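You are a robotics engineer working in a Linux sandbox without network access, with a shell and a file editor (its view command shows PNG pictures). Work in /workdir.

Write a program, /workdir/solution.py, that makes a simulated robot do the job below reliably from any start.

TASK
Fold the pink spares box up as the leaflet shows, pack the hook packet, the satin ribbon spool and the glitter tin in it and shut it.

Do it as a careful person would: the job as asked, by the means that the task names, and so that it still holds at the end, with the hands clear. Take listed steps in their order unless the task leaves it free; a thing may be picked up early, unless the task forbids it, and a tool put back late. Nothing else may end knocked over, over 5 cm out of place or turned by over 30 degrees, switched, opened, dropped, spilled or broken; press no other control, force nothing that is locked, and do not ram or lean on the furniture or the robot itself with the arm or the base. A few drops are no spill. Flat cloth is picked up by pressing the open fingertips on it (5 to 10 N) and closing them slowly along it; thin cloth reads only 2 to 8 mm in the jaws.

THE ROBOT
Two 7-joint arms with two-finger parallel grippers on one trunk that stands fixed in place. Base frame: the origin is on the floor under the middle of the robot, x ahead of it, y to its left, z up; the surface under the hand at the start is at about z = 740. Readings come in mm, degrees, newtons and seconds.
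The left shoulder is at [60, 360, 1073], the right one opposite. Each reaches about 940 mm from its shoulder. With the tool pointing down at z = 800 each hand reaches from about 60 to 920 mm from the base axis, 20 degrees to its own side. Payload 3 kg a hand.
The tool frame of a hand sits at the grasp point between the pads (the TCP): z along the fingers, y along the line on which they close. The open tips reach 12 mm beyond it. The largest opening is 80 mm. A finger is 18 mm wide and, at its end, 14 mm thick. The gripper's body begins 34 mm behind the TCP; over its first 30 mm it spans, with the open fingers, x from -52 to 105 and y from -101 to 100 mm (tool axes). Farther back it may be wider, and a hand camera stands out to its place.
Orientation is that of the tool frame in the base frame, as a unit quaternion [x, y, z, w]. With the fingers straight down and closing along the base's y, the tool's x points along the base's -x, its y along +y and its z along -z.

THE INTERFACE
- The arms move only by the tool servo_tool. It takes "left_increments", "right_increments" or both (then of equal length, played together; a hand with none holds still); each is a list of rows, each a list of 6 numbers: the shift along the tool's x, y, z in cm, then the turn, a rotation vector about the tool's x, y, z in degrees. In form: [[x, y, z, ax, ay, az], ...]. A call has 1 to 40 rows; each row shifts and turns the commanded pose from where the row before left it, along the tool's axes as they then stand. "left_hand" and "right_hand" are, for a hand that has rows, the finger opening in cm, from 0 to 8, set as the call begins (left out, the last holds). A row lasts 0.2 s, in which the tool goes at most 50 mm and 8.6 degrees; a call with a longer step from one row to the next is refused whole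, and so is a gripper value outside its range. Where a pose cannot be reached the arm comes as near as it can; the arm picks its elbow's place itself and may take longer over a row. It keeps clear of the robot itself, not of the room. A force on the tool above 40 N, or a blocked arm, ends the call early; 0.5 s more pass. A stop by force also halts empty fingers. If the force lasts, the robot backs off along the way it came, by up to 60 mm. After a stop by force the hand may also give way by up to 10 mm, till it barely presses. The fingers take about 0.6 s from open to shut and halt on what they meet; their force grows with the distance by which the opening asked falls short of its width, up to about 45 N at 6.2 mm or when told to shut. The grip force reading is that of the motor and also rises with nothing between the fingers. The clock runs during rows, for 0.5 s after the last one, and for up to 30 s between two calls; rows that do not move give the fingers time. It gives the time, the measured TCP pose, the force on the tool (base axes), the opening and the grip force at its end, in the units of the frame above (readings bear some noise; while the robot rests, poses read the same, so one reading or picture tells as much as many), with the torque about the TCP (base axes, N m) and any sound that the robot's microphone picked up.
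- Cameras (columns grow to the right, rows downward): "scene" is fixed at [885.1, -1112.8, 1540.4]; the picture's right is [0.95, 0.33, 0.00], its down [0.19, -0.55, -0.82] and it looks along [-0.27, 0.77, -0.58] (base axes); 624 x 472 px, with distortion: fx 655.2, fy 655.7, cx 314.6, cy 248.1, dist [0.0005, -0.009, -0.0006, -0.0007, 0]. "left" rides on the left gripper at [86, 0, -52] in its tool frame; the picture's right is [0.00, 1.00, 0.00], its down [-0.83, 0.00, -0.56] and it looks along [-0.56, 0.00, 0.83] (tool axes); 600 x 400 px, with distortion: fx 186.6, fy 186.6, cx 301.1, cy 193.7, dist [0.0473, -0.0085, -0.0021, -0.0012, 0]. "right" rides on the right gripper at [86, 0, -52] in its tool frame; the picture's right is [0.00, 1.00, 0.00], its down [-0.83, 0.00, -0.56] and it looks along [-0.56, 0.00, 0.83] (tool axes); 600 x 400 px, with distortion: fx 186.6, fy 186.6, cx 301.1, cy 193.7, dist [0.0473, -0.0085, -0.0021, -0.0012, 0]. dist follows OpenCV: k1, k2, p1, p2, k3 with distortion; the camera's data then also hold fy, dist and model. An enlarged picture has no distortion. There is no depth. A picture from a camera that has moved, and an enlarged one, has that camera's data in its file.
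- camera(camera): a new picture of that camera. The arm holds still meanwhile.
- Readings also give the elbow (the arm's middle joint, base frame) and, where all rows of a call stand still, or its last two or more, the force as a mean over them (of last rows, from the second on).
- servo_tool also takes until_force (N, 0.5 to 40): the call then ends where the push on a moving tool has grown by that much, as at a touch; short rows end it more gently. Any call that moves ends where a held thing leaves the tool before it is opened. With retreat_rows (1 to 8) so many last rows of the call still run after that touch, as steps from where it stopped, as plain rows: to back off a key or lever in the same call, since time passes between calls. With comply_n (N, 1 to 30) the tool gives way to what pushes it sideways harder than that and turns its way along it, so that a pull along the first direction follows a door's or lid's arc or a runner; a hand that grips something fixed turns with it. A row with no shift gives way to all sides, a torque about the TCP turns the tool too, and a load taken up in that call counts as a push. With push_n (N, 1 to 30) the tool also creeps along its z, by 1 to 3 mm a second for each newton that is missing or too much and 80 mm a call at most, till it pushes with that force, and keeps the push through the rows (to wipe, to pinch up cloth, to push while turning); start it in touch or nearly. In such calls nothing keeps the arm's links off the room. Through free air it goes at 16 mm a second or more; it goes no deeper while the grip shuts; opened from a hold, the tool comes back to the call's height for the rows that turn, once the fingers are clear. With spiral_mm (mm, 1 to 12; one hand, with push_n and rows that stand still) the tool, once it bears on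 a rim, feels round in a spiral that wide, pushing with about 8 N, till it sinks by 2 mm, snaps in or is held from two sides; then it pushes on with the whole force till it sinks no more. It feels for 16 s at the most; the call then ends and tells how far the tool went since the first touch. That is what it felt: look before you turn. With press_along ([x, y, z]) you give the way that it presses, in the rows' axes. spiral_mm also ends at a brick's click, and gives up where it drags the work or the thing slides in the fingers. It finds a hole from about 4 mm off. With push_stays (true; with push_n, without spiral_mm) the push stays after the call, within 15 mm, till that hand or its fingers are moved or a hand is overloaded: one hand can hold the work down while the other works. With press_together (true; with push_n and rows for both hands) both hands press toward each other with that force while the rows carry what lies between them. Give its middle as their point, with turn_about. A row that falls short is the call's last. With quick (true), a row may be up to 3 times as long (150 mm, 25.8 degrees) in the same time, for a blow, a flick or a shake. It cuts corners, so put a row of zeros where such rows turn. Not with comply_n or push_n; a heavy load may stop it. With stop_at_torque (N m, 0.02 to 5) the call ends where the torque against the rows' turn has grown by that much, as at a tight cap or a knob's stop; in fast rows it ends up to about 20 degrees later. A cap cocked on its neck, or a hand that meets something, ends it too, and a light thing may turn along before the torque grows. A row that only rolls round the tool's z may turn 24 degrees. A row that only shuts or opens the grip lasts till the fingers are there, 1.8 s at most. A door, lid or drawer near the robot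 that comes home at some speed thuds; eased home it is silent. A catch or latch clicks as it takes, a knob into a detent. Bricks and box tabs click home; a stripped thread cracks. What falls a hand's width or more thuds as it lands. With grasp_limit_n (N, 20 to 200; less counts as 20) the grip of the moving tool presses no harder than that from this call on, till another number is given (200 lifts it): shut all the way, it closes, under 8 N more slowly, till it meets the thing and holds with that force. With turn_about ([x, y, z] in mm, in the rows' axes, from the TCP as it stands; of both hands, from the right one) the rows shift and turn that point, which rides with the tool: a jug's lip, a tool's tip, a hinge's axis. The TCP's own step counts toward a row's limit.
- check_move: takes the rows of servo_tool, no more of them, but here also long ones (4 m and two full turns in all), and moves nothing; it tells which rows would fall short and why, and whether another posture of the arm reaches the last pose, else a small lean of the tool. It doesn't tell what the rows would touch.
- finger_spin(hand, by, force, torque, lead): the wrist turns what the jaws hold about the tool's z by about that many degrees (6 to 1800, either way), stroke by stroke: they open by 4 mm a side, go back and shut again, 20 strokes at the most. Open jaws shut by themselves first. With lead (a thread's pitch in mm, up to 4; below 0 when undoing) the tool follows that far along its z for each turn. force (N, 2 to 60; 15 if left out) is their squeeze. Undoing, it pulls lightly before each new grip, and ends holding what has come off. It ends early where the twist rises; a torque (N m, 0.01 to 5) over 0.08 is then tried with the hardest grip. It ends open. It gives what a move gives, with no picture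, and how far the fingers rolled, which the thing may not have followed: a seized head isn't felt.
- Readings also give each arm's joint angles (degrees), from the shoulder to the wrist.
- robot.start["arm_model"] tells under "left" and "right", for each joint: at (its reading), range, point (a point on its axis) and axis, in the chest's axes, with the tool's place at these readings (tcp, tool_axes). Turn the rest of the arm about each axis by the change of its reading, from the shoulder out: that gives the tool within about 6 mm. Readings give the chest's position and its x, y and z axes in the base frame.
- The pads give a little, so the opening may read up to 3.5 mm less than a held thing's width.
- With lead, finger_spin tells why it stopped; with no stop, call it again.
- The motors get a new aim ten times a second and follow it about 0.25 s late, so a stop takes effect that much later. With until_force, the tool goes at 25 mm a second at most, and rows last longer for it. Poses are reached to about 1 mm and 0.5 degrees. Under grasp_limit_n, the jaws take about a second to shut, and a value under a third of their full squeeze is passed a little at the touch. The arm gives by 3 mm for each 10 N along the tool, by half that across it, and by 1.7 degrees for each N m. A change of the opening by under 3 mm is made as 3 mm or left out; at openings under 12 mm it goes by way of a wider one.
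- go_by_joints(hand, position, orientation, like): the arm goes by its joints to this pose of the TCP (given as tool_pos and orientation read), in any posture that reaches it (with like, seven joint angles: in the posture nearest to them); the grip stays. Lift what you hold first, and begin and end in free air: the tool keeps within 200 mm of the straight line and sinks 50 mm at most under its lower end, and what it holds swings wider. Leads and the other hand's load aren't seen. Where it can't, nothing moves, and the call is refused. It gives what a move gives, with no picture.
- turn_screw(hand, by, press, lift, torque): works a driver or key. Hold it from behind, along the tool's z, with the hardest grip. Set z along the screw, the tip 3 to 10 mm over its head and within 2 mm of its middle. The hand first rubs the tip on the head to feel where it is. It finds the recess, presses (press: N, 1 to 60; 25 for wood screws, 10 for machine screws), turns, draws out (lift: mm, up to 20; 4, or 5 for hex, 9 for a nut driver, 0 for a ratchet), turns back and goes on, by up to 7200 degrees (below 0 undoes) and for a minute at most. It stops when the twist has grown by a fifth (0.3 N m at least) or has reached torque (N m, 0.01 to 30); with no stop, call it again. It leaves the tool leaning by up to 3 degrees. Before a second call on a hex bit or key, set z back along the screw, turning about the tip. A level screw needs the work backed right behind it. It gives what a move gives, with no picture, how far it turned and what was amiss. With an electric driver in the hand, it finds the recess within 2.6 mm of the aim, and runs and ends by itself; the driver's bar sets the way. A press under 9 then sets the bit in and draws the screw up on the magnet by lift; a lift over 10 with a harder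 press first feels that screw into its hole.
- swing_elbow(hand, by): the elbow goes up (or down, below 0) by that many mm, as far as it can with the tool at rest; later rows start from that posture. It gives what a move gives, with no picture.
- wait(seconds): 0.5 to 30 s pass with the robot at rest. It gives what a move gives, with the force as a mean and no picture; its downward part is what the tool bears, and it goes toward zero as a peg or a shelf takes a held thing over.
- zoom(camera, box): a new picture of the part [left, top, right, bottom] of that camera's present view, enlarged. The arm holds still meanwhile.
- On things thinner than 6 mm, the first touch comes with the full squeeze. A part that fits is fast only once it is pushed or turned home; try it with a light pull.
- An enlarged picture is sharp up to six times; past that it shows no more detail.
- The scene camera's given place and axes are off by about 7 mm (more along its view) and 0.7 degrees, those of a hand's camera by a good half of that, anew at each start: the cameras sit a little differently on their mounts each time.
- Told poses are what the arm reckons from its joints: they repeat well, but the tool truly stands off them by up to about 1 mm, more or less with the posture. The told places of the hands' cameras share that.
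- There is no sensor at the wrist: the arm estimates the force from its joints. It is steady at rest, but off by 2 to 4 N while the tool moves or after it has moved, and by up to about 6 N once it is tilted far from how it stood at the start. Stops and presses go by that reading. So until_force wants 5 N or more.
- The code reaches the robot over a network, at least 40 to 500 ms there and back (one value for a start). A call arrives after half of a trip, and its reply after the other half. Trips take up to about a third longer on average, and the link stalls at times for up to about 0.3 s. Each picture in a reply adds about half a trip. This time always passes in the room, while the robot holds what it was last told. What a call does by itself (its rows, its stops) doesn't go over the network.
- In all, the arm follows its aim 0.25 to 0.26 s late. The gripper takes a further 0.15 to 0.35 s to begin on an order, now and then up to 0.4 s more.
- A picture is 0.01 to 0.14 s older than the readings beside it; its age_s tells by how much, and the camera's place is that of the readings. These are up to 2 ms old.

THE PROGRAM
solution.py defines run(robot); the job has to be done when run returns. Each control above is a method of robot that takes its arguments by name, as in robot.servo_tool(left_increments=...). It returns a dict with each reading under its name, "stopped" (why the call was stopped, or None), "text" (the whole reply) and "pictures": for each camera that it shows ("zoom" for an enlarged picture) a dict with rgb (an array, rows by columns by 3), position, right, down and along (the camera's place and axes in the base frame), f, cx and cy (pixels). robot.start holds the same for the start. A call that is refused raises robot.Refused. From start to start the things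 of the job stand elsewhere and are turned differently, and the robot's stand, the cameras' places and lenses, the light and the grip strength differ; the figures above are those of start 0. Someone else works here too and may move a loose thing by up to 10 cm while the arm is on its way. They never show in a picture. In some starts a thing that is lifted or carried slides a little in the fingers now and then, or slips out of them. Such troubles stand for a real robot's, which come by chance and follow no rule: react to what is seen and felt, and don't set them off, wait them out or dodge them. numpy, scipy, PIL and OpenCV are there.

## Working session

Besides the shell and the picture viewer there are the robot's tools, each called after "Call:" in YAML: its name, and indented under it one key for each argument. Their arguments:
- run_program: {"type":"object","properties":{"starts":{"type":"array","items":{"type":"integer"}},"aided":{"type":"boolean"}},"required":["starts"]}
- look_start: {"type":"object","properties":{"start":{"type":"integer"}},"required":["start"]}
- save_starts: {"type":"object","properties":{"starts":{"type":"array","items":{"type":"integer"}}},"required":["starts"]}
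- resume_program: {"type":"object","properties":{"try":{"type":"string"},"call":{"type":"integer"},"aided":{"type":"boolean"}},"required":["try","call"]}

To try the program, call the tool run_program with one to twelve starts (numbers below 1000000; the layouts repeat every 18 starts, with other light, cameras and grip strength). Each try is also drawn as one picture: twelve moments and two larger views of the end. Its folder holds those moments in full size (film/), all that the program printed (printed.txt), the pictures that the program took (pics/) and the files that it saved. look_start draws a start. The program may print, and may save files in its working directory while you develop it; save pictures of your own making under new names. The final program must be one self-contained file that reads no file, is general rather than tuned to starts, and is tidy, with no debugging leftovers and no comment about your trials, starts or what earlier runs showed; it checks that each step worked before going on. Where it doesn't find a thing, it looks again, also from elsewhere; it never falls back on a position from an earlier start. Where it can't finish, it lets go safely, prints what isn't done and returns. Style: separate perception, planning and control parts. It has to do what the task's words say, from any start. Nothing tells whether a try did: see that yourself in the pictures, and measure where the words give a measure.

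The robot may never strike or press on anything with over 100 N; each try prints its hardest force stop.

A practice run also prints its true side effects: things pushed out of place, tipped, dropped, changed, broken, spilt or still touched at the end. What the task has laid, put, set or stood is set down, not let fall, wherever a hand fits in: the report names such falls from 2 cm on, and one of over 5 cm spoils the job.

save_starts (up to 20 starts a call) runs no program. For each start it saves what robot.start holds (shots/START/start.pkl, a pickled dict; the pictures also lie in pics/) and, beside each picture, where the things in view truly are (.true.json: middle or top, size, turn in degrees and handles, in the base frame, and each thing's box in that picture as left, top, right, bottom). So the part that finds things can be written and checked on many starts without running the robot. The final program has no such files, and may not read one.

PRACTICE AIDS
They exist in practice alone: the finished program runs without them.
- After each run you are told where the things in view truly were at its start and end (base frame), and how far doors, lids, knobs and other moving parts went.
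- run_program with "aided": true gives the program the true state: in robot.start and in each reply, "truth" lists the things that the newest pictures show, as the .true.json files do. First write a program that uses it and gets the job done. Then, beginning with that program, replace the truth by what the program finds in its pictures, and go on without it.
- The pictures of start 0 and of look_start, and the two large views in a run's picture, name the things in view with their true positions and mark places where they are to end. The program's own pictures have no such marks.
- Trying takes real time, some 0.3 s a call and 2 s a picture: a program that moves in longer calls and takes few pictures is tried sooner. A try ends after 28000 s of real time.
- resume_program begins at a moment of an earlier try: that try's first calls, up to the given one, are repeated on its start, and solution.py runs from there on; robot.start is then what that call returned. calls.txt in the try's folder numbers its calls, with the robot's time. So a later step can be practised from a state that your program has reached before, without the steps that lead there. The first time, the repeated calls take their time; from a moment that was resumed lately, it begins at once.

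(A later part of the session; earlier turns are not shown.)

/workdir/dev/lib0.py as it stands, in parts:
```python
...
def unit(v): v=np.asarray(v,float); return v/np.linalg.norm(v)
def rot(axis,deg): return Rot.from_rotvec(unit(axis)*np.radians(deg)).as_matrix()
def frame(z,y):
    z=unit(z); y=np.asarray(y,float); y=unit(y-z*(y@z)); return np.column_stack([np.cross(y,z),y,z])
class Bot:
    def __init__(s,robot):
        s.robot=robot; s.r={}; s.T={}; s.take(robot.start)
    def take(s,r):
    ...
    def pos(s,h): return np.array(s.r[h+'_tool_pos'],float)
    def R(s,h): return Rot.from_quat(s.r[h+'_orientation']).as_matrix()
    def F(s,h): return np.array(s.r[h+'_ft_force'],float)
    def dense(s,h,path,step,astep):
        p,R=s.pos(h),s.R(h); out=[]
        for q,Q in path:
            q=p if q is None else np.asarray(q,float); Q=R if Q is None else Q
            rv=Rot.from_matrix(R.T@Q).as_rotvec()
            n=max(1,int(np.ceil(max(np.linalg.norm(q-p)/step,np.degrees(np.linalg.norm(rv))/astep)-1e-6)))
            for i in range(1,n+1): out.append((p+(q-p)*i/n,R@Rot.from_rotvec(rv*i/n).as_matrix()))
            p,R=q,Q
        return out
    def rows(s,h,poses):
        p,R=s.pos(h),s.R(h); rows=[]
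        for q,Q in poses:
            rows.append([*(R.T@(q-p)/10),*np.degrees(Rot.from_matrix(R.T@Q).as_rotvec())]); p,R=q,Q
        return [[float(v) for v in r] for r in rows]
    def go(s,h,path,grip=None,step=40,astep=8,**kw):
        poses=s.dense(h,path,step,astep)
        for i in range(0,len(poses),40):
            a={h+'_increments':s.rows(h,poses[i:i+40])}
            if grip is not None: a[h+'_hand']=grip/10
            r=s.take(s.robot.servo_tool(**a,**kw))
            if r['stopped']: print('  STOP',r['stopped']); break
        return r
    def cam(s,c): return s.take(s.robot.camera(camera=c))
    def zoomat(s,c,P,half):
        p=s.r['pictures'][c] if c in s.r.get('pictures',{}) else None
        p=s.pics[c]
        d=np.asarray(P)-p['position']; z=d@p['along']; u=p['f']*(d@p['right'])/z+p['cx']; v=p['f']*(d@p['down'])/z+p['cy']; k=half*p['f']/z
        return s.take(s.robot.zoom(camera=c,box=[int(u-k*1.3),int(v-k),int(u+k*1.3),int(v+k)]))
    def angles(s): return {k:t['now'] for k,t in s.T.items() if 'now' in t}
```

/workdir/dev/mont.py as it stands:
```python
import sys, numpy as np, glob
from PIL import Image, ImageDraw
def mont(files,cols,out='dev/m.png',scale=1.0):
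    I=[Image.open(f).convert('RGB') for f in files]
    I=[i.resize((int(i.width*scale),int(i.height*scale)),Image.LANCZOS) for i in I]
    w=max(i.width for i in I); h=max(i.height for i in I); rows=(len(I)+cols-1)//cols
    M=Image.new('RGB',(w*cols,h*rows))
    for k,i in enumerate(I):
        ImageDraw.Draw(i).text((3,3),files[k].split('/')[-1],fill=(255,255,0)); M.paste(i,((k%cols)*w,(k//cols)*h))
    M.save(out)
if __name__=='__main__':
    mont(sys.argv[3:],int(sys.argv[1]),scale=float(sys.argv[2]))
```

View /workdir/dev/m.png

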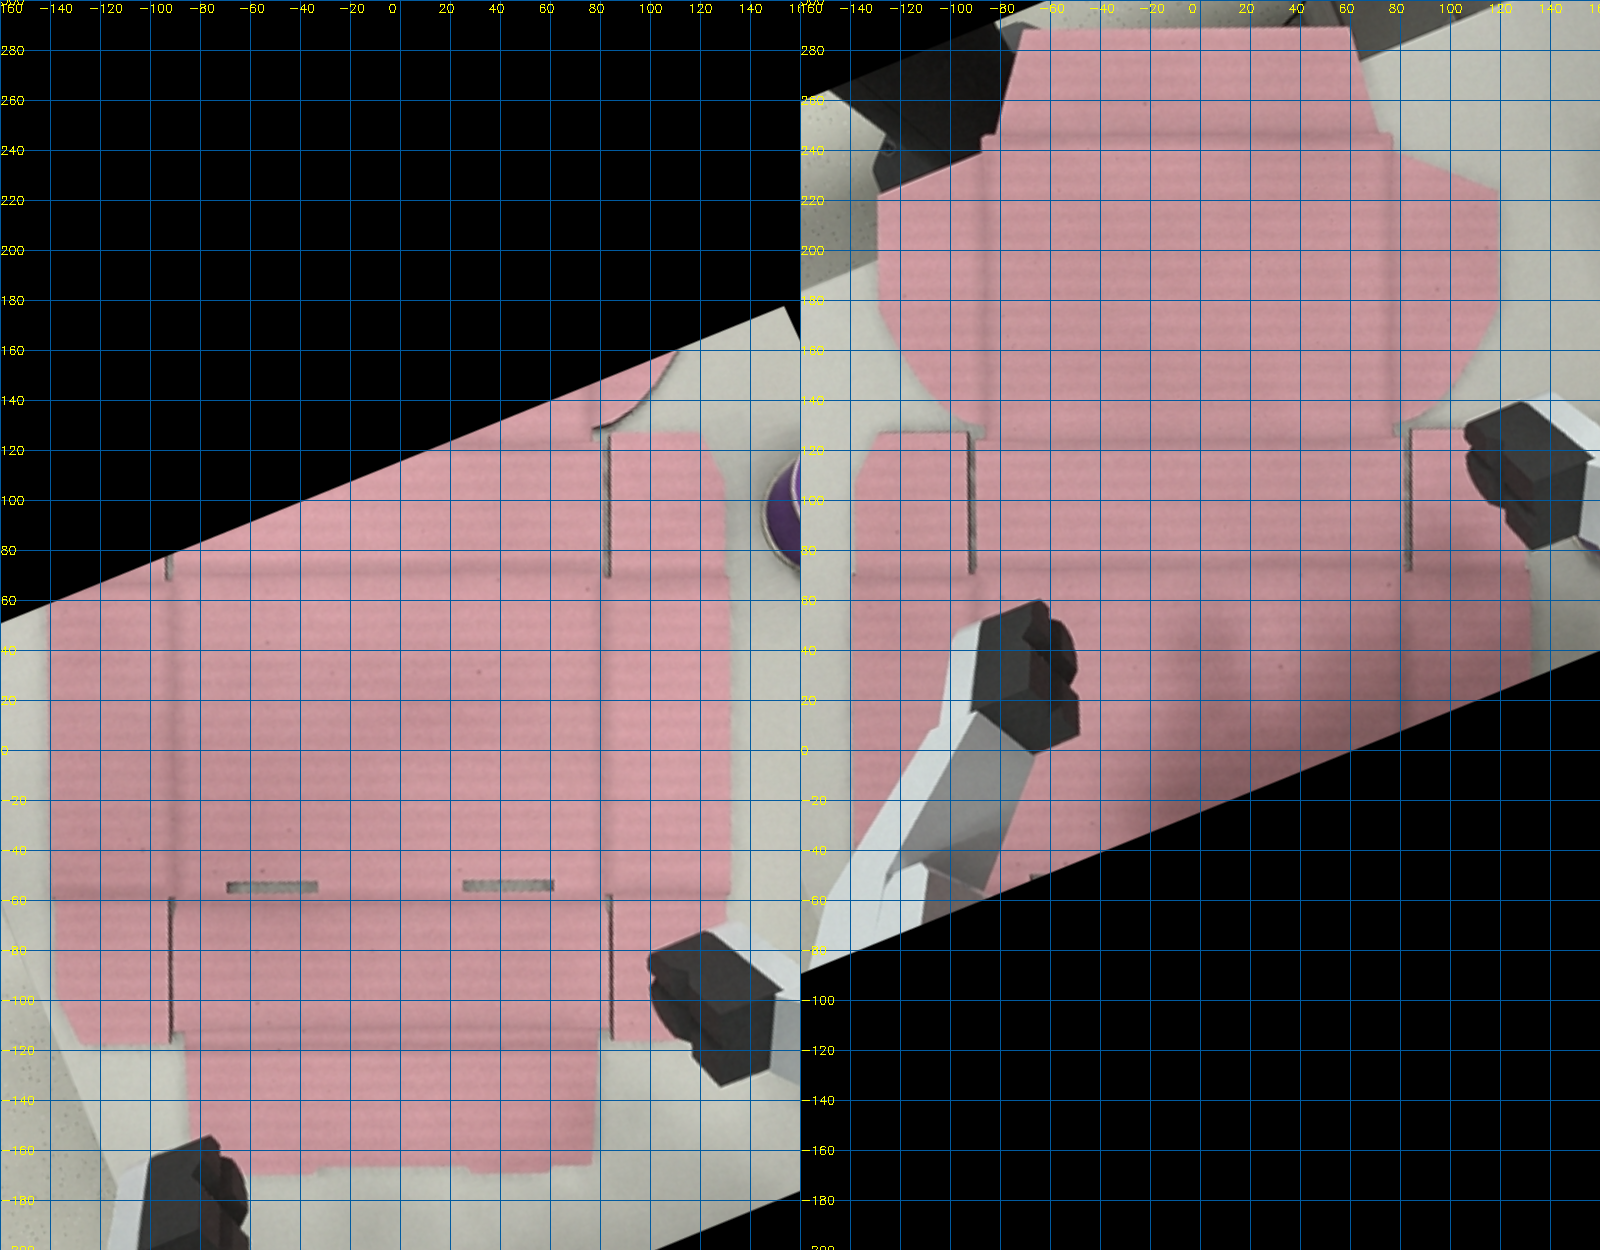

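```bash
cd /workdir && cat >> dev/lib0.py <<'E'
def setup(b):
    t=b.T['box']; c=np.array(t['centre'],float); c[2]=740; B=rot([0,0,1],t['yaw'])
    return (lambda x,y,z: c+B@np.array([x,y,z],float)), B
def zx(z,x):
    z=unit(z); x=np.asarray(x,float); x=unit(x-z*(x@z)); return np.column_stack([x,np.cross(z,x),z])
def tcp(tip,R,off=(0,0,12)): return np.asarray(tip)-R@np.array(off,float)
def shot(b,P,half=150):
    b.pics=b.robot.start['pictures'] if 'scene' in b.robot.start.get('pictures',{}) else getattr(b,'pics',None) or b.cam('scene')['pictures']
    return b.zoomat('scene',P,half)
E
cat > dev/e2.py <<'E'
def run(robot):
    b=Bot(robot); W,B=setup(b); X,Y,Z=B.T
    # holder
    H=rot(-Y,-20)@zx(-Z,X)
    print(H[:,2]@B)
    b.go('left',[([500,250,1000],None),(W(30,0,120),H),(tcp(W(30,0,12),H),H)],grip=0)
    b.go('left',[(b.pos('left')-[0,0,15],None)],step=3,until_force=6); print(b.pos('left'),b.F('left'))
    b.go('left',[(b.pos('left')-[0,0,3],None)],step=3); print(b.pos('left'),b.F('left'))
    Q=zx(-Z,-X)
    tipat=lambda x,z: tcp(W(x,0,z),Q,(-9,0,12))
    b.go('right',[(W(-160,0,150),Q),(tipat(-143,6),Q)],grip=0)
    b.go('right',[(b.pos('right')-[0,0,10],None)],step=3,until_force=5); print(b.pos('right'),b.F('right'))
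    z0=b.pos('right')[2]-752
    def st():
        p=B.T@(b.pos('right')-W(0,0,0)); print('tip',p+[9,0,-12-z0],'F',B.T@b.F('right'),'FL',B.T@b.F('left'),b.angles().get('left side'),b.T['box']['centre'],b.T['box']['tilt'])
    b.go('right',[(tipat(-143,z0+0.7),Q)]); st()
    for x in (-139,-138,-137,-136,-135):
        b.go('right',[(tipat(x,z0+0.7),Q)]); st()
    for a in (3,6,10,15,20,30,40,50,60):
        r=48.5-a*0.05; b.go('right',[(tipat(-86.5-r*np.cos(np.radians(a)),z0+0.7+r*np.sin(np.radians(a))),Q)],step=2); st()
        if a in(10,60): shot(b,W(-80,0,30),100); st()
E
cat dev/lib0.py dev/e2.py > solution.py
```

```text
(no output)
```

Call:
run_program:
  starts: [1]
  aided: true

```text
start 1: the program ran to its end; ended at 31 s after 22 calls; force stops 0; side effects: spares box is still touched; picture: runs/004_start1/film.png
truly, at the start (base frame, mm): pink spares box middle [542.0, 85.0, 741.0], turned 68.0 degrees; hook packet middle [822.0, 257.0, 749.0], turned 169.0 degrees; pink spares box inside top [540.0, 85.0, 743.0], turned 68.0 degrees; satin ribbon spool middle [524.0, 282.0, 749.0], turned 26.0 degrees; glitter tin middle [732.0, 210.0, 749.0], turned 6.0 degrees; box leaflet middle [590.0, 434.0, 873.0], turned 0.0 degrees; pink spares box left side middle [500.0, -20.0, 741.0], turned to -0.0 degrees (shut 90.0, open 0.0); pink spares box left front ear middle [586.0, -54.0, 741.0], turned to -0.0 degrees (shut 90.0, open 0.0); pink spares box left back ear middle [415.0, 15.0, 741.0], turned to 0.0 degrees (shut 90.0, open 0.0); pink spares box front wall middle [627.0, 50.0, 741.0], turned to -0.0 degrees (shut 90.0, open 0.0); pink spares box wall top middle [654.0, 39.0, 741.0], turned to -0.0 degrees (shut 90.0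, open 0.0); pink spares box inner wall middle [680.0, 29.0, 741.0], turned to -0.0 degrees (shut 90.0, open 0.0); pink spares box back wall middle [456.0, 119.0, 741.0], turned to -0.0 degrees (shut 90.0, open 0.0); pink spares box left lid wing middle [335.0, 59.0, 741.0], turned to 0.0 degrees (shut 90.0, open 0.0); pink spares box lid middle [375.0, 151.0, 741.0], turned to -0.0 degrees (shut 90.0, open 0.0); pink spares box right side middle [583.0, 189.0, 741.0], turned to -0.0 degrees (shut 90.0, open 0.0)
truly, at the end (base frame, mm): pink spares box middle [543.0, 87.0, 741.0], turned 68.0 degrees; hook packet middle [822.0, 257.0, 749.0], turned 169.0 degrees; pink spares box inside top [542.0, 88.0, 743.0], turned 68.0 degrees; satin ribbon spool middle [524.0, 282.0, 749.0], turned 26.0 degrees; glitter tin middle [732.0, 210.0, 749.0], turned 6.0 degrees; pink spares box left side middle [502.0, -17.0, 741.0], turned to 0.0 degrees (shut 90.0, open 0.0); pink spares box right side middle [585.0, 192.0, 742.0], turned to 0.0 degrees (shut 90.0, open 0.0); pink spares box front wall middle [629.0, 53.0, 742.0], turned to 0.0 degrees (shut 90.0, open 0.0); pink spares box back wall middle [458.0, 121.0, 741.0], turned to 0.0 degrees (shut 90.0, open 0.0); pink spares box left back ear middle [417.0, 17.0, 742.0], turned to 0.0 degrees (shut 90.0, open 0.0); pink spares box left front ear middle [588.0, -51.0, 742.0], turned to 0.0 degrees (shut 90.0, open 0.0); pink spares box right front ear middle [671.0, 158.0, 742.0], turned to 0.0 degrees (shut 90.0, open 0.0); pink spares box right back ear middle [499.0, 225.0, 742.0], turned to 0.0 degrees (shut 90.0, open 0.0); pink spares box wall top middle [656.0, 43.0, 742.0], turned to -0.0 degrees (shut 90.0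, open 0.0); pink spares box inner wall middle [682.0, 32.0, 742.0], turned to -0.0 degrees (shut 90.0, open 0.0); pink spares box lid middle [377.0, 153.0, 741.0], turned to -0.0 degrees (shut 90.0, open 0.0)
truly, parts that move: pink spares box left side turns from 90 (shut) to 0 (open) degrees: -0 at the start, -0 to -0 on the way, 0 at the end; pink spares box left front ear turns from 90 (shut) to 0 (open) degrees: -0 at the start, -0 to -0 on the way, 0 at the end; pink spares box left back ear turns from 90 (shut) to 0 (open) degrees: 0 at the start, 0 to 0 on the way, 0 at the end; pink spares box front wall turns from 90 (shut) to 0 (open) degrees: -0 at the start, -0 to -0 on the way, 0 at the end; pink spares box wall top turns from 90 (shut) to 0 (open) degrees: -0 at the start, -0 to -0 on the way, -0 at the end; pink spares box inner wall turns from 90 (shut) to 0 (open) degrees: -0 at the start, -0 to -0 on the way, -0 at the end; pink spares box back wall turns from 90 (shut) to 0 (open) degrees: -0 at the start, -0 to -0 on the way, 0 at the end; pink spares box left lid wing turns from 90 (shut) to 0 (open) degrees: 0 at the start, 0 to 0 on the way, 0 at the end
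[-0.3 -0.  -0.9]
  STOP stopped in row 4 (left hand): the force on the tool changed by as much as was asked; the commanded pose now lies on the row's line, as far along as the tool got
[555.  116.6 757.4] [1.  0.5 4. ]
[555.  116.6 757.2] [-1.3  0.9 10.8]
  STOP stopped in row 4 (right hand): the force on the tool changed by as much as was asked; the commanded pose now lies on the row's line, as far along as the tool got
[485.4 -56.4 752.3] [ 0.4 -1.9  0.8]
tip [-142.5    0.4    0.1] F [-2.  -1.  -0.3] FL [ 1.  -0.6  3.4] 0.0 [542.0, 84.0, 741.0] 0
tip [-139.3   -0.     0.8] F [-1.9 -0.7 -1.1] FL [ 0.6 -0.4  3.9] 0.0 [542.0, 84.0, 741.0] 0
tip [-138.4    0.4    0.8] F [-1.4 -0.7 -0.9] FL [ 0.6 -0.7  3.8] 0.0 [542.0, 84.0, 741.0] 0
tip [-136.3   -0.2    1. ] F [-0.9  0.2 -1.3] FL [ 1.5 -0.5  3.9] 0.0 [543.0, 86.0, 741.0] 0
tip [-136.2   -0.3    1. ] F [-0.6 -0.4 -1.3] FL [ 1.3 -0.6  3.8] 0.0 [543.0, 86.0, 741.0] 0
tip [-134.8    0.7   -0.2] F [-0.6 -0.4 -0.4] FL [ 0.7 -0.2  3.7] -0.0 [543.0, 88.0, 741.0] 0
tip [-135.2   -0.3    3.8] F [ 1.1 -0.4 -0.2] FL [ 0.5 -0.7  3.4] -0.0 [543.0, 88.0, 741.0] 0
tip [-134.7   -0.1    6.2] F [ 0.2 -0.  -0.7] FL [ 0.6 -0.1  4.1] -0.0 [543.0, 88.0, 741.0] 0
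tip [-132.9    0.6    8.3] F [-0.5  0.4 -1.6] FL [ 0.7 -0.7  3.2] -0.0 [543.0, 88.0, 741.0] 0
tip [-132.9    0.6    8.3] F [-0.5  0.4 -1.6] FL [ 0.7 -0.7  3.2] -0.0 [543.0, 88.0, 741.0] 0
tip [-132.5   -0.5   13.2] F [-1.1  0.9 -1.4] FL [ 0.9 -0.3  3.6] -0.0 [543.0, 88.0, 741.0] 0
tip [-130.8    0.4   16.6] F [-1.4  0.4 -0.6] FL [ 0.8 -0.3  3.6] -0.0 [543.0, 88.0, 741.0] 0
tip [-128.    -0.4   24.2] F [-0.3  0.8 -0.9] FL [ 0.8 -0.3  3.5] 0.0 [543.0, 88.0, 741.0] 0
tip [-121.6   -0.    30.5] F [-0.6  0.7  0.2] FL [ 0.4 -0.6  3.8] 0.0 [543.0, 88.0, 741.0] 0
tip [-116.4    0.2   36.7] F [-0.5  0.4  0.1] FL [ 1.3 -0.5  3.2] 0.0 [543.0, 87.0, 741.0] 0
tip [-109.4   -0.6   40. ] F [-0.6 -0.1 -0.6] FL [ 1.1 -0.3  3.5] 0.0 [543.0, 87.0, 741.0] 0
tip [-109.4   -0.6   40. ] F [-0.6 -0.1 -0.6] FL [ 1.1 -0.3  3.5] 0.0 [543.0, 87.0, 741.0] 0
```

```bash
cd /workdir && python3 - <<'E'
s=open('dev/lib0.py').read()
s=s.replace("s.robot=robot; s.r={}; s.T={}; s.take(robot.start)","s.robot=robot; s.r={}; s.T={}; s.take(robot.start); s.cmd={h:(s.pos(h),s.R(h)) for h in ('left','right')}")
s=s.replace("p,R=s.pos(h),s.R(h); out=[]","p,R=s.cmd[h]; out=[]").replace("p,R=s.pos(h),s.R(h); rows=[]","p,R=s.cmd[h]; rows=[]")
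s=s.replace("""            if r['stopped']: print('  STOP',r['stopped']); break
""","""            s.cmd[h]=poses[i:i+40][-1]
            if r['stopped'] or 'push_n' in kw: s.cmd[h]=(s.pos(h),s.R(h))
            if r['stopped']:
                if 'until_force' not in kw: print('  STOP',r['stopped'])
                break
            extra=r['text'].split('chest axes')[-1].split('\\n')[1:]
            if extra: print('  NOTE',extra)
""")
s=s.replace("    def cam(s,c)","""    def hold(s,h,n,**kw):
        R=s.cmd[h][1]
        r=s.go(h,[(None,None)]*4,push_n=n,push_stays=True,press_along=[float(v) for v in R.T@[0,0,-1.]],**kw); return r
    def cam(s,c)""")
open('dev/lib0.py','w').write(s)
E
cat > dev/e2.py <<'E'
def run(robot):
    b=Bot(robot); W,B=setup(b); X,Y,Z=B.T
    H=rot(-Y,-20)@zx(-Z,X)
    b.go('left',[([500,250,1000],None),(W(30,0,120),H),(tcp(W(30,0,8),H),H)],grip=0)
    b.hold('left',20); print(b.pos('left'),b.F('left'))
    Q=zx(-Z,-X)
    tipat=lambda x,z: tcp(W(x,0,z),Q,(-9,0,12))
    b.go('right',[(W(-160,0,150),Q),(tipat(-143,6),Q)],grip=0)
    b.go('right',[(b.pos('right')-[0,0,10],None)],step=3,until_force=5); print(b.pos('right'),b.F('right'))
    z0=b.pos('right')[2]-752
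    def st():
        p=B.T@(b.pos('right')-W(0,0,0)); q=B.T@(b.cmd['right'][0]-W(0,0,0)); print('cmd',q+[9,0,-12-z0],'tip',p+[9,0,-12-z0],'F',B.T@b.F('right'),'FL',B.T@b.F('left'),b.angles().get('left side'),b.T['box']['centre'],b.T['box']['tilt'])
    b.go('right',[(tipat(-143,z0+0.5),Q)]); st()
    for x in (-138,-136,-134):
        b.go('right',[(tipat(x,z0+0.5),Q)]); st()
    for a in (3,6,10,15,20,30,40,50,60):
        r=47.5-a*0.05; b.go('right',[(tipat(-86.5-r*np.cos(np.radians(a)),z0+0.5+r*np.sin(np.radians(a))),Q)],step=2); st()
        if a in(10,60): shot(b,W(-80,0,30),100)
E
cat dev/lib0.py dev/e2.py > solution.py
```

```text
(no output)
```

Call:
run_program:
  starts: [1]
  aided: true

```text
start 1: the program ran to its end; ended at 28 s after 19 calls; force stops 0; side effects: spares box is still touched; picture: runs/005_start1/film.png
truly, at the start (base frame, mm): pink spares box middle [542.0, 85.0, 741.0], turned 68.0 degrees; hook packet middle [822.0, 257.0, 749.0], turned 169.0 degrees; pink spares box inside top [540.0, 85.0, 743.0], turned 68.0 degrees; satin ribbon spool middle [524.0, 282.0, 749.0], turned 26.0 degrees; glitter tin middle [732.0, 210.0, 749.0], turned 6.0 degrees; box leaflet middle [590.0, 434.0, 873.0], turned 0.0 degrees; pink spares box left side middle [500.0, -20.0, 741.0], turned to -0.0 degrees (shut 90.0, open 0.0); pink spares box left front ear middle [586.0, -54.0, 741.0], turned to -0.0 degrees (shut 90.0, open 0.0); pink spares box left back ear middle [415.0, 15.0, 741.0], turned to 0.0 degrees (shut 90.0, open 0.0); pink spares box front wall middle [627.0, 50.0, 741.0], turned to -0.0 degrees (shut 90.0, open 0.0); pink spares box wall top middle [654.0, 39.0, 741.0], turned to -0.0 degrees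 (shut 90.0, open 0.0); pink spares box inner wall middle [680.0, 29.0, 741.0], turned to -0.0 degrees (shut 90.0, open 0.0); pink spares box back wall middle [456.0, 119.0, 741.0], turned to -0.0 degrees (shut 90.0, open 0.0); pink spares box left lid wing middle [335.0, 59.0, 741.0], turned to 0.0 degrees (shut 90.0, open 0.0); pink spares box lid middle [375.0, 151.0, 741.0], turned to -0.0 degrees (shut 90.0, open 0.0); pink spares box right side middle [583.0, 189.0, 741.0], turned to -0.0 degrees (shut 90.0, open 0.0)
truly, at the end (base frame, mm): pink spares box middle [544.0, 86.0, 741.0], turned 68.0 degrees; hook packet middle [822.0, 257.0, 749.0], turned 169.0 degrees; pink spares box inside top [542.0, 86.0, 743.0], turned 68.0 degrees; satin ribbon spool middle [524.0, 282.0, 749.0], turned 26.0 degrees; glitter tin middle [732.0, 210.0, 749.0], turned 6.0 degrees; pink spares box left side middle [502.0, -18.0, 742.0], turned to 1.0 degrees (shut 90.0, open 0.0); pink spares box right side middle [586.0, 190.0, 742.0], turned to 0.1 degrees (shut 90.0, open 0.0); pink spares box front wall middle [629.0, 51.0, 741.0], turned to 0.0 degrees (shut 90.0, open 0.0); pink spares box back wall middle [458.0, 120.0, 741.0], turned to 0.1 degrees (shut 90.0, open 0.0); pink spares box left back ear middle [417.0, 16.0, 742.0], turned to 0.0 degrees (shut 90.0, open 0.0); pink spares box left front ear middle [588.0, -53.0, 742.0], turned to -0.0 degrees (shut 90.0, open 0.0); pink spares box right front ear middle [671.0, 155.0, 742.0], turned to 0.0 degrees (shut 90.0, open 0.0); pink spares box right back ear middle [500.0, 224.0, 742.0], turned to 0.1 degrees (shut 90.0, open 0.0); pink spares box wall top middle [656.0, 40.0, 742.0], turned to -0.0 degrees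 (shut 90.0, open 0.0); pink spares box inner wall middle [682.0, 30.0, 742.0], turned to -0.0 degrees (shut 90.0, open 0.0); pink spares box lid middle [377.0, 153.0, 742.0], turned to -0.0 degrees (shut 90.0, open 0.0)
truly, parts that move: pink spares box left side turns from 90 (shut) to 0 (open) degrees: -0 at the start, -0 to 3.8 on the way, 1 at the end; pink spares box left front ear turns from 90 (shut) to 0 (open) degrees: -0 at the start, -0 to -0 on the way, -0 at the end; pink spares box left back ear turns from 90 (shut) to 0 (open) degrees: 0 at the start, 0 to 0 on the way, 0 at the end; pink spares box front wall turns from 90 (shut) to 0 (open) degrees: -0 at the start, -0 to -0 on the way, 0 at the end; pink spares box wall top turns from 90 (shut) to 0 (open) degrees: -0 at the start, -0 to -0 on the way, -0 at the end; pink spares box inner wall turns from 90 (shut) to 0 (open) degrees: -0 at the start, -0 to -0 on the way, -0 at the end; pink spares box back wall turns from 90 (shut) to 0 (open) degrees: -0 at the start, -0 to 0.1 on the way, 0.1 at the end; pink spares box left lid wing turns from 90 (shut) to 0 (open) degrees: 0 at the start, 0 to 0 on the way, 0 at the end
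[555.1 116.4 757. ] [-5.9  3.9 21.5]
[484.  -56.6 752.3] [-0.1 -0.8 -0.2]
cmd [-143.     0.     0.5] tip [-142.6   -0.6    0.3] F [-0.7  0.4 -0.1] FL [ 1.5  5.4 19.2] 0.0 [542.0, 84.0, 741.0] 0
cmd [-138.     0.     0.5] tip [-138.1   -0.5    0.3] F [-2.8 -0.  -0.4] FL [ 1.5  5.1 18.9] 0.0 [542.0, 84.0, 741.0] 0
cmd [-136.     0.     0.5] tip [-137.7   -1.3    0.3] F [-7.4 -0.8  0.1] FL [ 1.7  4.6 20.6] 0.0 [543.0, 85.0, 741.0] 0
cmd [-134.     0.     0.5] tip [-136.4   -1.6    0.2] F [-10.4  -0.1   1.1] FL [ 3.4  2.8 20.8] -0.0 [543.0, 85.0, 741.0] 0
cmd [-133.8   -0.     3. ] tip [-136.1   -1.7    1.6] F [-9.  -1.6 -1.6] FL [ 3.6  3.  20.6] 1.7 [543.0, 86.0, 741.0] 0
cmd [-133.4    0.     5.4] tip [-136.    -1.4    3.7] F [-8.7 -1.9 -2.1] FL [ 3.6  3.5 21. ] 3.8 [544.0, 86.0, 741.0] 0
cmd [-132.8    0.     8.7] tip [-132.    -0.5    8.1] F [ 0.4  0.9 -0.4] FL [ 3.8  3.8 21.4] 1.0 [544.0, 86.0, 741.0] 0
cmd [-131.7   -0.    12.6] tip [-131.2   -0.1   12.8] F [ 0.1 -0.3 -0.8] FL [ 3.3  3.7 21.5] 1.0 [544.0, 86.0, 741.0] 0
cmd [-130.2    0.    16.4] tip [-129.1   -0.5   16. ] F [-1.   0.6 -0.6] FL [ 3.1  3.5 20.9] 1.0 [544.0, 86.0, 741.0] 0
cmd [-126.3    0.    23.5] tip [-125.5   -0.3   23.3] F [-1.   1.4 -0.5] FL [ 3.2  2.2 18. ] 1.0 [544.0, 86.0, 741.0] 0
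cmd [-121.4    0.    29.7] tip [-120.4   -0.7   29.4] F [-1.5  1.  -1.1] FL [ 2.9  4.1 21.8] 1.0 [544.0, 86.0, 741.0] 0
cmd [-115.4    0.    35. ] tip [-114.5   -0.3   34.4] F [-1.4  0.6 -0.3] FL [ 3.1  3.3 21. ] 1.0 [544.0, 86.0, 741.0] 0
cmd [-108.7    0.    39. ] tip [-107.7   -0.6   38.7] F [-0.4 -0.4  0.6] FL [ 3.3  3.6 21.1] 1.0 [544.0, 86.0, 741.0] 0
```

```bash
cd /workdir && cat > dev/e3.py <<'E'
def run(robot):
    b=Bot(robot); W,B=setup(b); X,Y,Z=B.T
    H=rot(-Y,-25)@zx(-Z,X)
    b.go('left',[([500,250,1000],None),(W(50,0,120),H),(tcp(W(50,0,8),H),H)],grip=0)
    b.hold('left',25); print(b.pos('left'),b.F('left'))
    Q=rot(Y,-4)@frame(-Z,X)      # outer finger lower
    print(B.T@Q)
    off=np.array([0,-40,12.])
    tipat=lambda x,z,Q=Q: tcp(W(x,0,z),Q,off)
    b.go('right',[(W(-160,0,150),Q),(tipat(-143,6),Q)],grip=80)
    b.go('right',[(b.pos('right')-[0,0,10],None)],step=3,until_force=5)
    tip=lambda p,R: B.T@(p+R@off-W(0,0,0))
    z0=tip(b.pos('right'),b.R('right'))[2]; print(z0)
    def st():
        print('cmd',tip(*b.cmd['right']),'tip',tip(b.pos('right'),b.R('right')),'F',B.T@b.F('right'),b.angles().get('left side'),b.T['box']['centre'])
    b.go('right',[(tipat(-143,z0+0.2),Q)]); st()
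    for x in (-137,-134):
        b.go('right',[(tipat(x,z0+0.2),Q)]); st()
    arc=lambda a,r: (tipat(-86.5-r*np.cos(np.radians(a)),z0+0.2+r*np.sin(np.radians(a))),Q)
    b.go('right',[arc(a,47.5-a*0.1) for a in (5,10,15,20)]); st()
    shot(b,W(-80,0,30),100)
    for a in (30,40,50,60):
        b.go('right',[arc(a,47.5-a*0.15)],step=4); st()
    shot(b,W(-80,0,30),100)
    # spring-back test by pushing with the tip
    for a in (60,75,90,105):
        b.go('right',[arc(a,38)],step=4); st()
        b.go('right',[arc(a-20,38)],step=4); st()
        b.go('right',[arc(a-40,38)],step=4); st()
E
cat dev/lib0.py dev/e3.py > solution.py
```

```text
(no output)
```

Call:
run_program:
  starts: [1]
  aided: true

```text
start 1: the program ran to its end; ended at 40 s after 26 calls; force stops 0; side effects: spares box is still touched; picture: runs/006_start1/film.png
truly, at the start (base frame, mm): pink spares box middle [542.0, 85.0, 741.0], turned 68.0 degrees; hook packet middle [822.0, 257.0, 749.0], turned 169.0 degrees; pink spares box inside top [540.0, 85.0, 743.0], turned 68.0 degrees; satin ribbon spool middle [524.0, 282.0, 749.0], turned 26.0 degrees; glitter tin middle [732.0, 210.0, 749.0], turned 6.0 degrees; box leaflet middle [590.0, 434.0, 873.0], turned 0.0 degrees; pink spares box left side middle [500.0, -20.0, 741.0], turned to -0.0 degrees (shut 90.0, open 0.0); pink spares box left front ear middle [586.0, -54.0, 741.0], turned to -0.0 degrees (shut 90.0, open 0.0); pink spares box left back ear middle [415.0, 15.0, 741.0], turned to 0.0 degrees (shut 90.0, open 0.0); pink spares box front wall middle [627.0, 50.0, 741.0], turned to -0.0 degrees (shut 90.0, open 0.0); pink spares box wall top middle [654.0, 39.0, 741.0], turned to -0.0 degrees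 (shut 90.0, open 0.0); pink spares box inner wall middle [680.0, 29.0, 741.0], turned to -0.0 degrees (shut 90.0, open 0.0); pink spares box back wall middle [456.0, 119.0, 741.0], turned to -0.0 degrees (shut 90.0, open 0.0); pink spares box left lid wing middle [335.0, 59.0, 741.0], turned to 0.0 degrees (shut 90.0, open 0.0); pink spares box lid middle [375.0, 151.0, 741.0], turned to -0.0 degrees (shut 90.0, open 0.0); pink spares box right side middle [583.0, 189.0, 741.0], turned to -0.0 degrees (shut 90.0, open 0.0)
truly, at the end (base frame, mm): pink spares box middle [547.0, 89.0, 741.0], turned 68.0 degrees; hook packet middle [822.0, 257.0, 749.0], turned 169.0 degrees; pink spares box inside top [546.0, 90.0, 743.0], turned 68.0 degrees; satin ribbon spool middle [524.0, 282.0, 749.0], turned 26.0 degrees; glitter tin middle [732.0, 210.0, 749.0], turned 6.0 degrees; pink spares box left side middle [506.0, -15.0, 747.0], turned to 12.1 degrees (shut 90.0, open 0.0); pink spares box right side middle [589.0, 193.0, 741.0], turned to 0.1 degrees (shut 90.0, open 0.0); pink spares box left back ear middle [421.0, 20.0, 747.0], turned to 0.0 degrees (shut 90.0, open 0.0); pink spares box front wall middle [633.0, 54.0, 742.0], turned to 0.0 degrees (shut 90.0, open 0.0); pink spares box right front ear middle [675.0, 158.0, 742.0], turned to 0.0 degrees (shut 90.0, open 0.0); pink spares box right back ear middle [504.0, 227.0, 742.0], turned to 0.1 degrees (shut 90.0, open 0.0); pink spares box back wall middle [462.0, 123.0, 741.0], turned to 0.1 degrees (shut 90.0, open 0.0); pink spares box left front ear middle [591.0, -49.0, 747.0], turned to -0.0 degrees (shut 90.0, open 0.0); pink spares box wall top middle [660.0, 44.0, 742.0], turned to -0.0 degrees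 (shut 90.0, open 0.0); pink spares box inner wall middle [686.0, 33.0, 742.0], turned to -0.0 degrees (shut 90.0, open 0.0); pink spares box left lid wing middle [341.0, 63.0, 742.0], turned to -0.0 degrees (shut 90.0, open 0.0)
truly, parts that move: pink spares box left side turns from 90 (shut) to 0 (open) degrees: -0 at the start, -0 to 33.4 on the way, 12.1 at the end; pink spares box left front ear turns from 90 (shut) to 0 (open) degrees: -0 at the start, -0 to -0 on the way, -0 at the end; pink spares box left back ear turns from 90 (shut) to 0 (open) degrees: 0 at the start, 0 to 0 on the way, 0 at the end; pink spares box front wall turns from 90 (shut) to 0 (open) degrees: -0 at the start, -0 to -0 on the way, 0 at the end; pink spares box wall top turns from 90 (shut) to 0 (open) degrees: -0 at the start, -0 to -0 on the way, -0 at the end; pink spares box inner wall turns from 90 (shut) to 0 (open) degrees: -0 at the start, -0 to -0 on the way, -0 at the end; pink spares box back wall turns from 90 (shut) to 0 (open) degrees: -0 at the start, -0 to 0.1 on the way, 0.1 at the end; pink spares box left lid wing turns from 90 (shut) to 0 (open) degrees: 0 at the start, 0 to 0 on the way, -0 at the end
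[563.3 136.1 757.2] [-6.7  3.1 24.2]
[[ 0.   1.   0.1]
 [ 1.  -0.   0. ]
 [ 0.   0.1 -1. ]]
1.2627143648164747
cmd [-143.     0.     1.5] tip [-142.9   -0.8    1.7] F [-1.   0.6 -1. ] 0.0 [542.0, 84.0, 741.0]
cmd [-137.    -0.     1.5] tip [-138.    -0.7    1.5] F [-3.6 -0.8 -0.1] 0.0 [542.0, 84.0, 741.0]
cmd [-134.    -0.     1.5] tip [-137.1   -0.9    1.6] F [-8.6 -0.3  1. ] -0.0 [543.0, 85.0, 741.0]
cmd [-129.3   -0.    17. ] tip [-133.7   -1.2   14.6] F [-10.5  -1.2  -3.1] 14.9 [544.0, 86.0, 741.0]
cmd [-123.7   -0.    23. ] tip [-129.9   -1.6   21.6] F [-13.3  -0.1  -0.1] 23.4 [545.0, 87.0, 741.0]
cmd [-118.3    0.    28.1] tip [-124.9   -2.2   29.4] F [-17.7   1.9   5.8] 33.4 [546.0, 88.0, 741.0]
cmd [-112.2    0.    32.1] tip [-112.    -0.9   31.8] F [ 0.7  1.  -0.1] 12.9 [546.0, 88.0, 741.0]
cmd [-105.7    0.    34.8] tip [-105.6   -0.8   34.1] F [-0.4  0.  -0.2] 12.9 [546.0, 88.0, 741.0]
cmd [-105.5   -0.    34.4] tip [-105.5   -0.9   34.2] F [-0.4  0.  -0.3] 12.9 [546.0, 88.0, 741.0]
cmd [-115.6    0.    25.9] tip [-114.9   -1.1   26. ] F [1.8 0.3 1.4] 12.9 [546.0, 88.0, 741.0]
cmd [-122.2   -0.    14.5] tip [-122.2   -0.8   14.7] F [1.2 0.5 1.4] 12.1 [546.0, 88.0, 741.0]
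cmd [-96.3   0.   38.2] tip [-95.5  -0.9  37.9] F [-0.7  0.1 -0.2] 12.1 [546.0, 88.0, 741.0]
cmd [-108.3    0.    32.6] tip [-107.7   -0.6   32.6] F [ 0.8 -0.9  1.1] 12.1 [546.0, 88.0, 741.0]
cmd [-117.6    0.    23.3] tip [-117.1   -0.9   23.4] F [ 0.8 -0.3  1.3] 12.1 [546.0, 88.0, 741.0]
cmd [-86.5   0.   39.5] tip [-90.5  -1.6  37. ] F [-13.9   1.   -0.6] 12.1 [546.0, 88.0, 741.0]
cmd [-99.5  -0.   37.2] tip [-98.5  -1.   37.4] F [ 1.4  0.6 -0.1] 12.1 [546.0, 88.0, 741.0]
cmd [-110.9   -0.    30.6] tip [-110.5   -1.    31.4] F [ 1.1 -0.5  0.2] 12.1 [546.0, 88.0, 741.0]
cmd [-76.7   0.   38.2] tip [-89.   -0.9  33.5] F [-18.9   2.1  -3. ] 12.1 [547.0, 89.0, 741.0]
cmd [-89.8   0.   39.3] tip [-96.6  -0.6  37.9] F [ 0.9 -0.4 -2.3] 12.1 [547.0, 89.0, 741.0]
cmd [-102.6    0.    35.9] tip [-108.8   -0.8   35.2] F [ 0.6  0.8 -0.3] 12.1 [547.0, 89.0, 741.0]
```

```bash
cd /workdir && cat >> dev/lib0.py <<'E'
class Hinge:
    """p point on axis, o flat direction of the flap, u the side it folds to, L flap length"""
    def __init__(s,p,o,u,L): s.p,s.o,s.u,s.L=np.asarray(p,float),unit(o),unit(u),L; s.ax=np.cross(s.o,s.u)
    def d(s,a): a=np.radians(a); return s.o*np.cos(a)+s.u*np.sin(a)
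    def at(s,a,r,n=1.5): return s.p+r*s.d(a)-n*s.d(a+90)
def padlift(b,h,hg,ang=22,sgn=1,pre=3):
    Z=np.array([0,0,1.]); Q=rot(hg.ax,-4)@frame(-Z,-sgn*hg.o); off=np.array([0,-40.*sgn,12])
    E=hg.at(0,hg.L,0); T=lambda P:(tcp(P,Q,off),Q)
    b.go(h,[T(E+hg.o*7+Z*100),T(E+hg.o*7+Z*5)],grip=80)
    b.go(h,[(b.cmd[h][0]-[0,0,10],None)],step=3,until_force=5)
    dz=(b.pos(h)+b.R(h)@off)[2]-E[2]+0.2
    b.go(h,[T(E+hg.o*7+Z*dz),T(E+Z*dz),T(E-pre*hg.o+Z*dz),T(E-pre*hg.o+Z*dz),T(E-pre*hg.o+Z*dz)]+[T(hg.at(a,hg.L-pre-a*0.05,0)+Z*dz) for a in np.linspace(5,ang,5)])
    return Q
def pushpose(hg,a,Q,r=38,d=9):
    # closed fingers; leading tip corner on the flap's outer face
    f=-Q[:,2]; lean=np.degrees(np.arctan2(f@hg.u,f@hg.o))
    P=hg.at(a,hg.L)-d*f if a<lean else hg.at(a,max(r,hg.L-d-(a-lean)*0.2))
    sx=np.sign(Q[:,0]@hg.d(lean+90))
    return tcp(P,Q,(9*sx,0,12)),Q
E
cat > dev/e4.py <<'E'
def run(robot):
    b=Bot(robot); W,B=setup(b); X,Y,Z=B.T
    H=rot(-Y,-25)@zx(-Z,X)
    b.go('left',[([500,250,1000],None),(W(50,0,120),H),(tcp(W(50,0,8),H),H)],grip=0)
    b.hold('left',20)
    hg=Hinge(W(-86.5,0,1.5),-X,Z,50.5)
    def st(m=''): print(m,'F',B.T@b.F('right'),b.angles().get('left side'),b.T['box']['centre'])
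    padlift(b,'right',hg,25); st('lifted')
    Q=rot(hg.ax,-25)@zx(-Z,X)
    b.go('right',[(b.cmd['right'][0]-X*15,None),(b.cmd['right'][0]-X*15+Z*50,None)]); st('released')
    p,_=pushpose(hg,10,Q); p[2]=740+0.5+12*np.cos(np.radians(25))+9*np.sin(np.radians(25))
    b.go('right',[(p-X*20+Z*50,Q),(p-X*10,Q)],grip=0); st()
    b.go('right',[(p-X*2,Q)]); st()
    shot(b,W(-110,0,30),70)
    last=15
    for a in (40,60,80,100,120,135):
        b.go('right',[pushpose(hg,t,Q) for t in np.arange(last,a+1,5)]); st(f'push {a}')
        if a in(60,135): shot(b,W(-80,0,30),100)
        last=max(15,a//2//5*5-5)
        b.go('right',[pushpose(hg,t,Q) for t in np.arange(a,last-1,-5)]); st(f'  back {last}')
    for i in range(2): b.take(robot.wait(seconds=10)); st('wait')
E
cat dev/lib0.py dev/e4.py > solution.py
```

```text
(no output)
```

Call:
run_program:
  starts: [1]
  aided: true

```text
start 1: the program ran to its end; ended at 76 s after 25 calls; force stops 1, the hardest at 40 N; side effects: spares box is still touched; picture: runs/007_start1/film.png
truly, at the start (base frame, mm): pink spares box middle [542.0, 85.0, 741.0], turned 68.0 degrees; hook packet middle [822.0, 257.0, 749.0], turned 169.0 degrees; pink spares box inside top [540.0, 85.0, 743.0], turned 68.0 degrees; satin ribbon spool middle [524.0, 282.0, 749.0], turned 26.0 degrees; glitter tin middle [732.0, 210.0, 749.0], turned 6.0 degrees; box leaflet middle [590.0, 434.0, 873.0], turned 0.0 degrees; pink spares box left side middle [500.0, -20.0, 741.0], turned to -0.0 degrees (shut 90.0, open 0.0); pink spares box left front ear middle [586.0, -54.0, 741.0], turned to -0.0 degrees (shut 90.0, open 0.0); pink spares box left back ear middle [415.0, 15.0, 741.0], turned to 0.0 degrees (shut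 90.0, open 0.0); pink spares box front wall middle [627.0, 50.0, 741.0], turned to -0.0 degrees (shut 90.0, open 0.0); pink spares box wall top middle [654.0, 39.0, 741.0], turned to -0.0 degrees (shut 90.0, open 0.0); pink spares box inner wall middle [680.0, 29.0, 741.0], turned to -0.0 degrees (shut 90.0, open 0.0); pink spares box back wall middle [456.0, 119.0, 741.0], turned to -0.0 degrees (shut 90.0, open 0.0); pink spares box left lid wing middle [335.0, 59.0, 741.0], turned to 0.0 degrees (shut 90.0, open 0.0); pink spares box lid middle [375.0, 151.0, 741.0], turned to -0.0 degrees (shut 90.0, open 0.0); pink spares box right side middle [583.0, 189.0, 741.0], turned to -0.0 degrees (shut 90.0, open 0.0)
truly, at the end (base frame, mm): pink spares box middle [544.0, 84.0, 741.0], turned 68.0 degrees; hook packet middle [822.0, 257.0, 749.0], turned 169.0 degrees; pink spares box inside top [542.0, 84.0, 743.0], turned 68.0 degrees; satin ribbon spool middle [524.0, 282.0, 749.0], turned 26.0 degrees; glitter tin middle [732.0, 210.0, 749.0], turned 6.0 degrees; pink spares box left side middle [502.0, -20.0, 741.0], turned to 0.0 degrees (shut 90.0, open 0.0); pink spares box right side middle [586.0, 188.0, 742.0], turned to 0.0 degrees (shut 90.0, open 0.0); pink spares box left back ear middle [417.0, 14.0, 742.0], turned to 0.0 degrees (shut 90.0, open 0.0); pink spares box left front ear middle [588.0, -55.0, 742.0], turned to -0.0 degrees (shut 90.0, open 0.0); pink spares box right back ear middle [501.0, 222.0, 742.0], turned to 0.0 degrees (shut 90.0, open 0.0); pink spares box back wall middle [458.0, 118.0, 741.0], turned to 0.0 degrees (shut 90.0, open 0.0); pink spares box front wall middle [629.0, 49.0, 742.0], turned to 0.0 degrees (shut 90.0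, open 0.0); pink spares box right front ear middle [672.0, 153.0, 742.0], turned to -0.0 degrees (shut 90.0, open 0.0); pink spares box wall top middle [656.0, 38.0, 742.0], turned to -0.0 degrees (shut 90.0, open 0.0); pink spares box inner wall middle [683.0, 28.0, 742.0], turned to -0.0 degrees (shut 90.0, open 0.0); pink spares box left lid wing middle [337.0, 58.0, 742.0], turned to -0.0 degrees (shut 90.0, open 0.0)
truly, parts that move: pink spares box left side turns from 90 (shut) to 0 (open) degrees: -0 at the start, -0 to -0 on the way, 0 at the end; pink spares box left front ear turns from 90 (shut) to 0 (open) degrees: -0 at the start, -0 to -0 on the way, -0 at the end; pink spares box left back ear turns from 90 (shut) to 0 (open) degrees: 0 at the start, 0 to 0 on the way, 0 at the end; pink spares box front wall turns from 90 (shut) to 0 (open) degrees: -0 at the start, -0 to -0 on the way, 0 at the end; pink spares box wall top turns from 90 (shut) to 0 (open) degrees: -0 at the start, -0 to -0 on the way, -0 at the end; pink spares box inner wall turns from 90 (shut) to 0 (open) degrees: -0 at the start, -0 to -0 on the way, -0 at the end; pink spares box back wall turns from 90 (shut) to 0 (open) degrees: -0 at the start, -0 to 0.1 on the way, 0 at the end; pink spares box left lid wing turns from 90 (shut) to 0 (open) degrees: 0 at the start, 0 to 0 on the way, -0 at the end
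lifted F [-0.5  0.1 -0.3] 0.0 [542.0, 84.0, 741.0]
released F [-0.8 -1.  -0.3] 0.0 [542.0, 84.0, 741.0]
  STOP stopped in row 14 (right hand): the force on the tool passed its limit at 40 N (the readings are from after the stop); the commanded pose is now the measured one
 F [-0.7  1.7  3.1] 0.0 [543.0, 84.0, 741.0]
  NOTE ['stops so far: 1, the hardest at 40 N']
 F [0.5 0.3 0.2] 0.0 [543.0, 84.0, 741.0]
  NOTE ['stops so far: 1, the hardest at 40 N']
push 40 F [ 1.8  1.1 -0.3] 0.0 [543.0, 84.0, 741.0]
  NOTE ['stops so far: 1, the hardest at 40 N']
  back 15 F [1.  1.4 9.1] 0.0 [543.0, 84.0, 741.0]
  NOTE ['stops so far: 1, the hardest at 40 N']
push 60 F [0.4 0.5 0.5] 0.0 [543.0, 84.0, 741.0]
  NOTE ['stops so far: 1, the hardest at 40 N']
  back 25 F [0.5 0.3 0.1] 0.0 [543.0, 84.0, 741.0]
  NOTE ['stops so far: 1, the hardest at 40 N']
push 80 F [ 0.3 -0.2 -0.1] 0.0 [543.0, 84.0, 741.0]
  NOTE ['stops so far: 1, the hardest at 40 N']
  back 35 F [1.7 0.1 0.3] 0.0 [543.0, 84.0, 741.0]
  NOTE ['stops so far: 1, the hardest at 40 N']
push 100 F [ 0.6 -0.9  0.9] 0.0 [543.0, 84.0, 741.0]
  NOTE ['stops so far: 1, the hardest at 40 N']
  back 45 F [ 1.1 -0.8 -0.4] 0.0 [543.0, 84.0, 741.0]
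  NOTE ['stops so far: 1, the hardest at 40 N']
push 120 F [-0.4  0.6  0. ] 0.0 [544.0, 84.0, 741.0]
  NOTE ['stops so far: 1, the hardest at 40 N']
  back 55 F [ 0.4 -0.1  0. ] 0.0 [544.0, 84.0, 741.0]
  NOTE ['stops so far: 1, the hardest at 40 N']
push 135 F [-0.6  0.3  0.9] 0.0 [544.0, 84.0, 741.0]
  NOTE ['stops so far: 1, the hardest at 40 N']
  back 60 F [1.5 0.6 0. ] 0.0 [544.0, 84.0, 741.0]
wait F [1.5 0.5 0. ] 0.0 [544.0, 84.0, 741.0]
wait F [1.5 0.5 0.1] 0.0 [544.0, 84.0, 741.0]
```

```bash
cd /workdir && cat runs/007_start1/calls.txt | head -14; ls runs/007_start1/film runs/007_start1/pics | grep -v json | tr '\n' ' '; python3 dev/mont.py 3 1 runs/007_start1/film/0[1-3]* $(ls runs/007_start1/pics/*zoom.png)
```

```text
1 5.2 s servo_tool
2 6.8 s servo_tool
3 8.4 s servo_tool
4 10.0 s servo_tool
5 10.9 s servo_tool
6 12.2 s servo_tool
7 15.9 s servo_tool
8 16.8 s servo_tool
9 17.0 s zoom
10 18.9 s servo_tool
11 20.9 s servo_tool
12 23.6 s servo_tool
13 23.8 s zoom
14 26.2 s servo_tool
runs/007_start1/film: 00_0s.png 01_5s.png 02_11s.png 03_16s.png 04_24s.png 05_29s.png 06_36s.png 07_42s.png 08_50s.png 09_65s.png 10_76s.png 11_76s.png  runs/007_start1/pics: 000_left.png 000_right.png 000_scene.png 012_zoom.png 017_zoom.png 030_zoom.png 
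```

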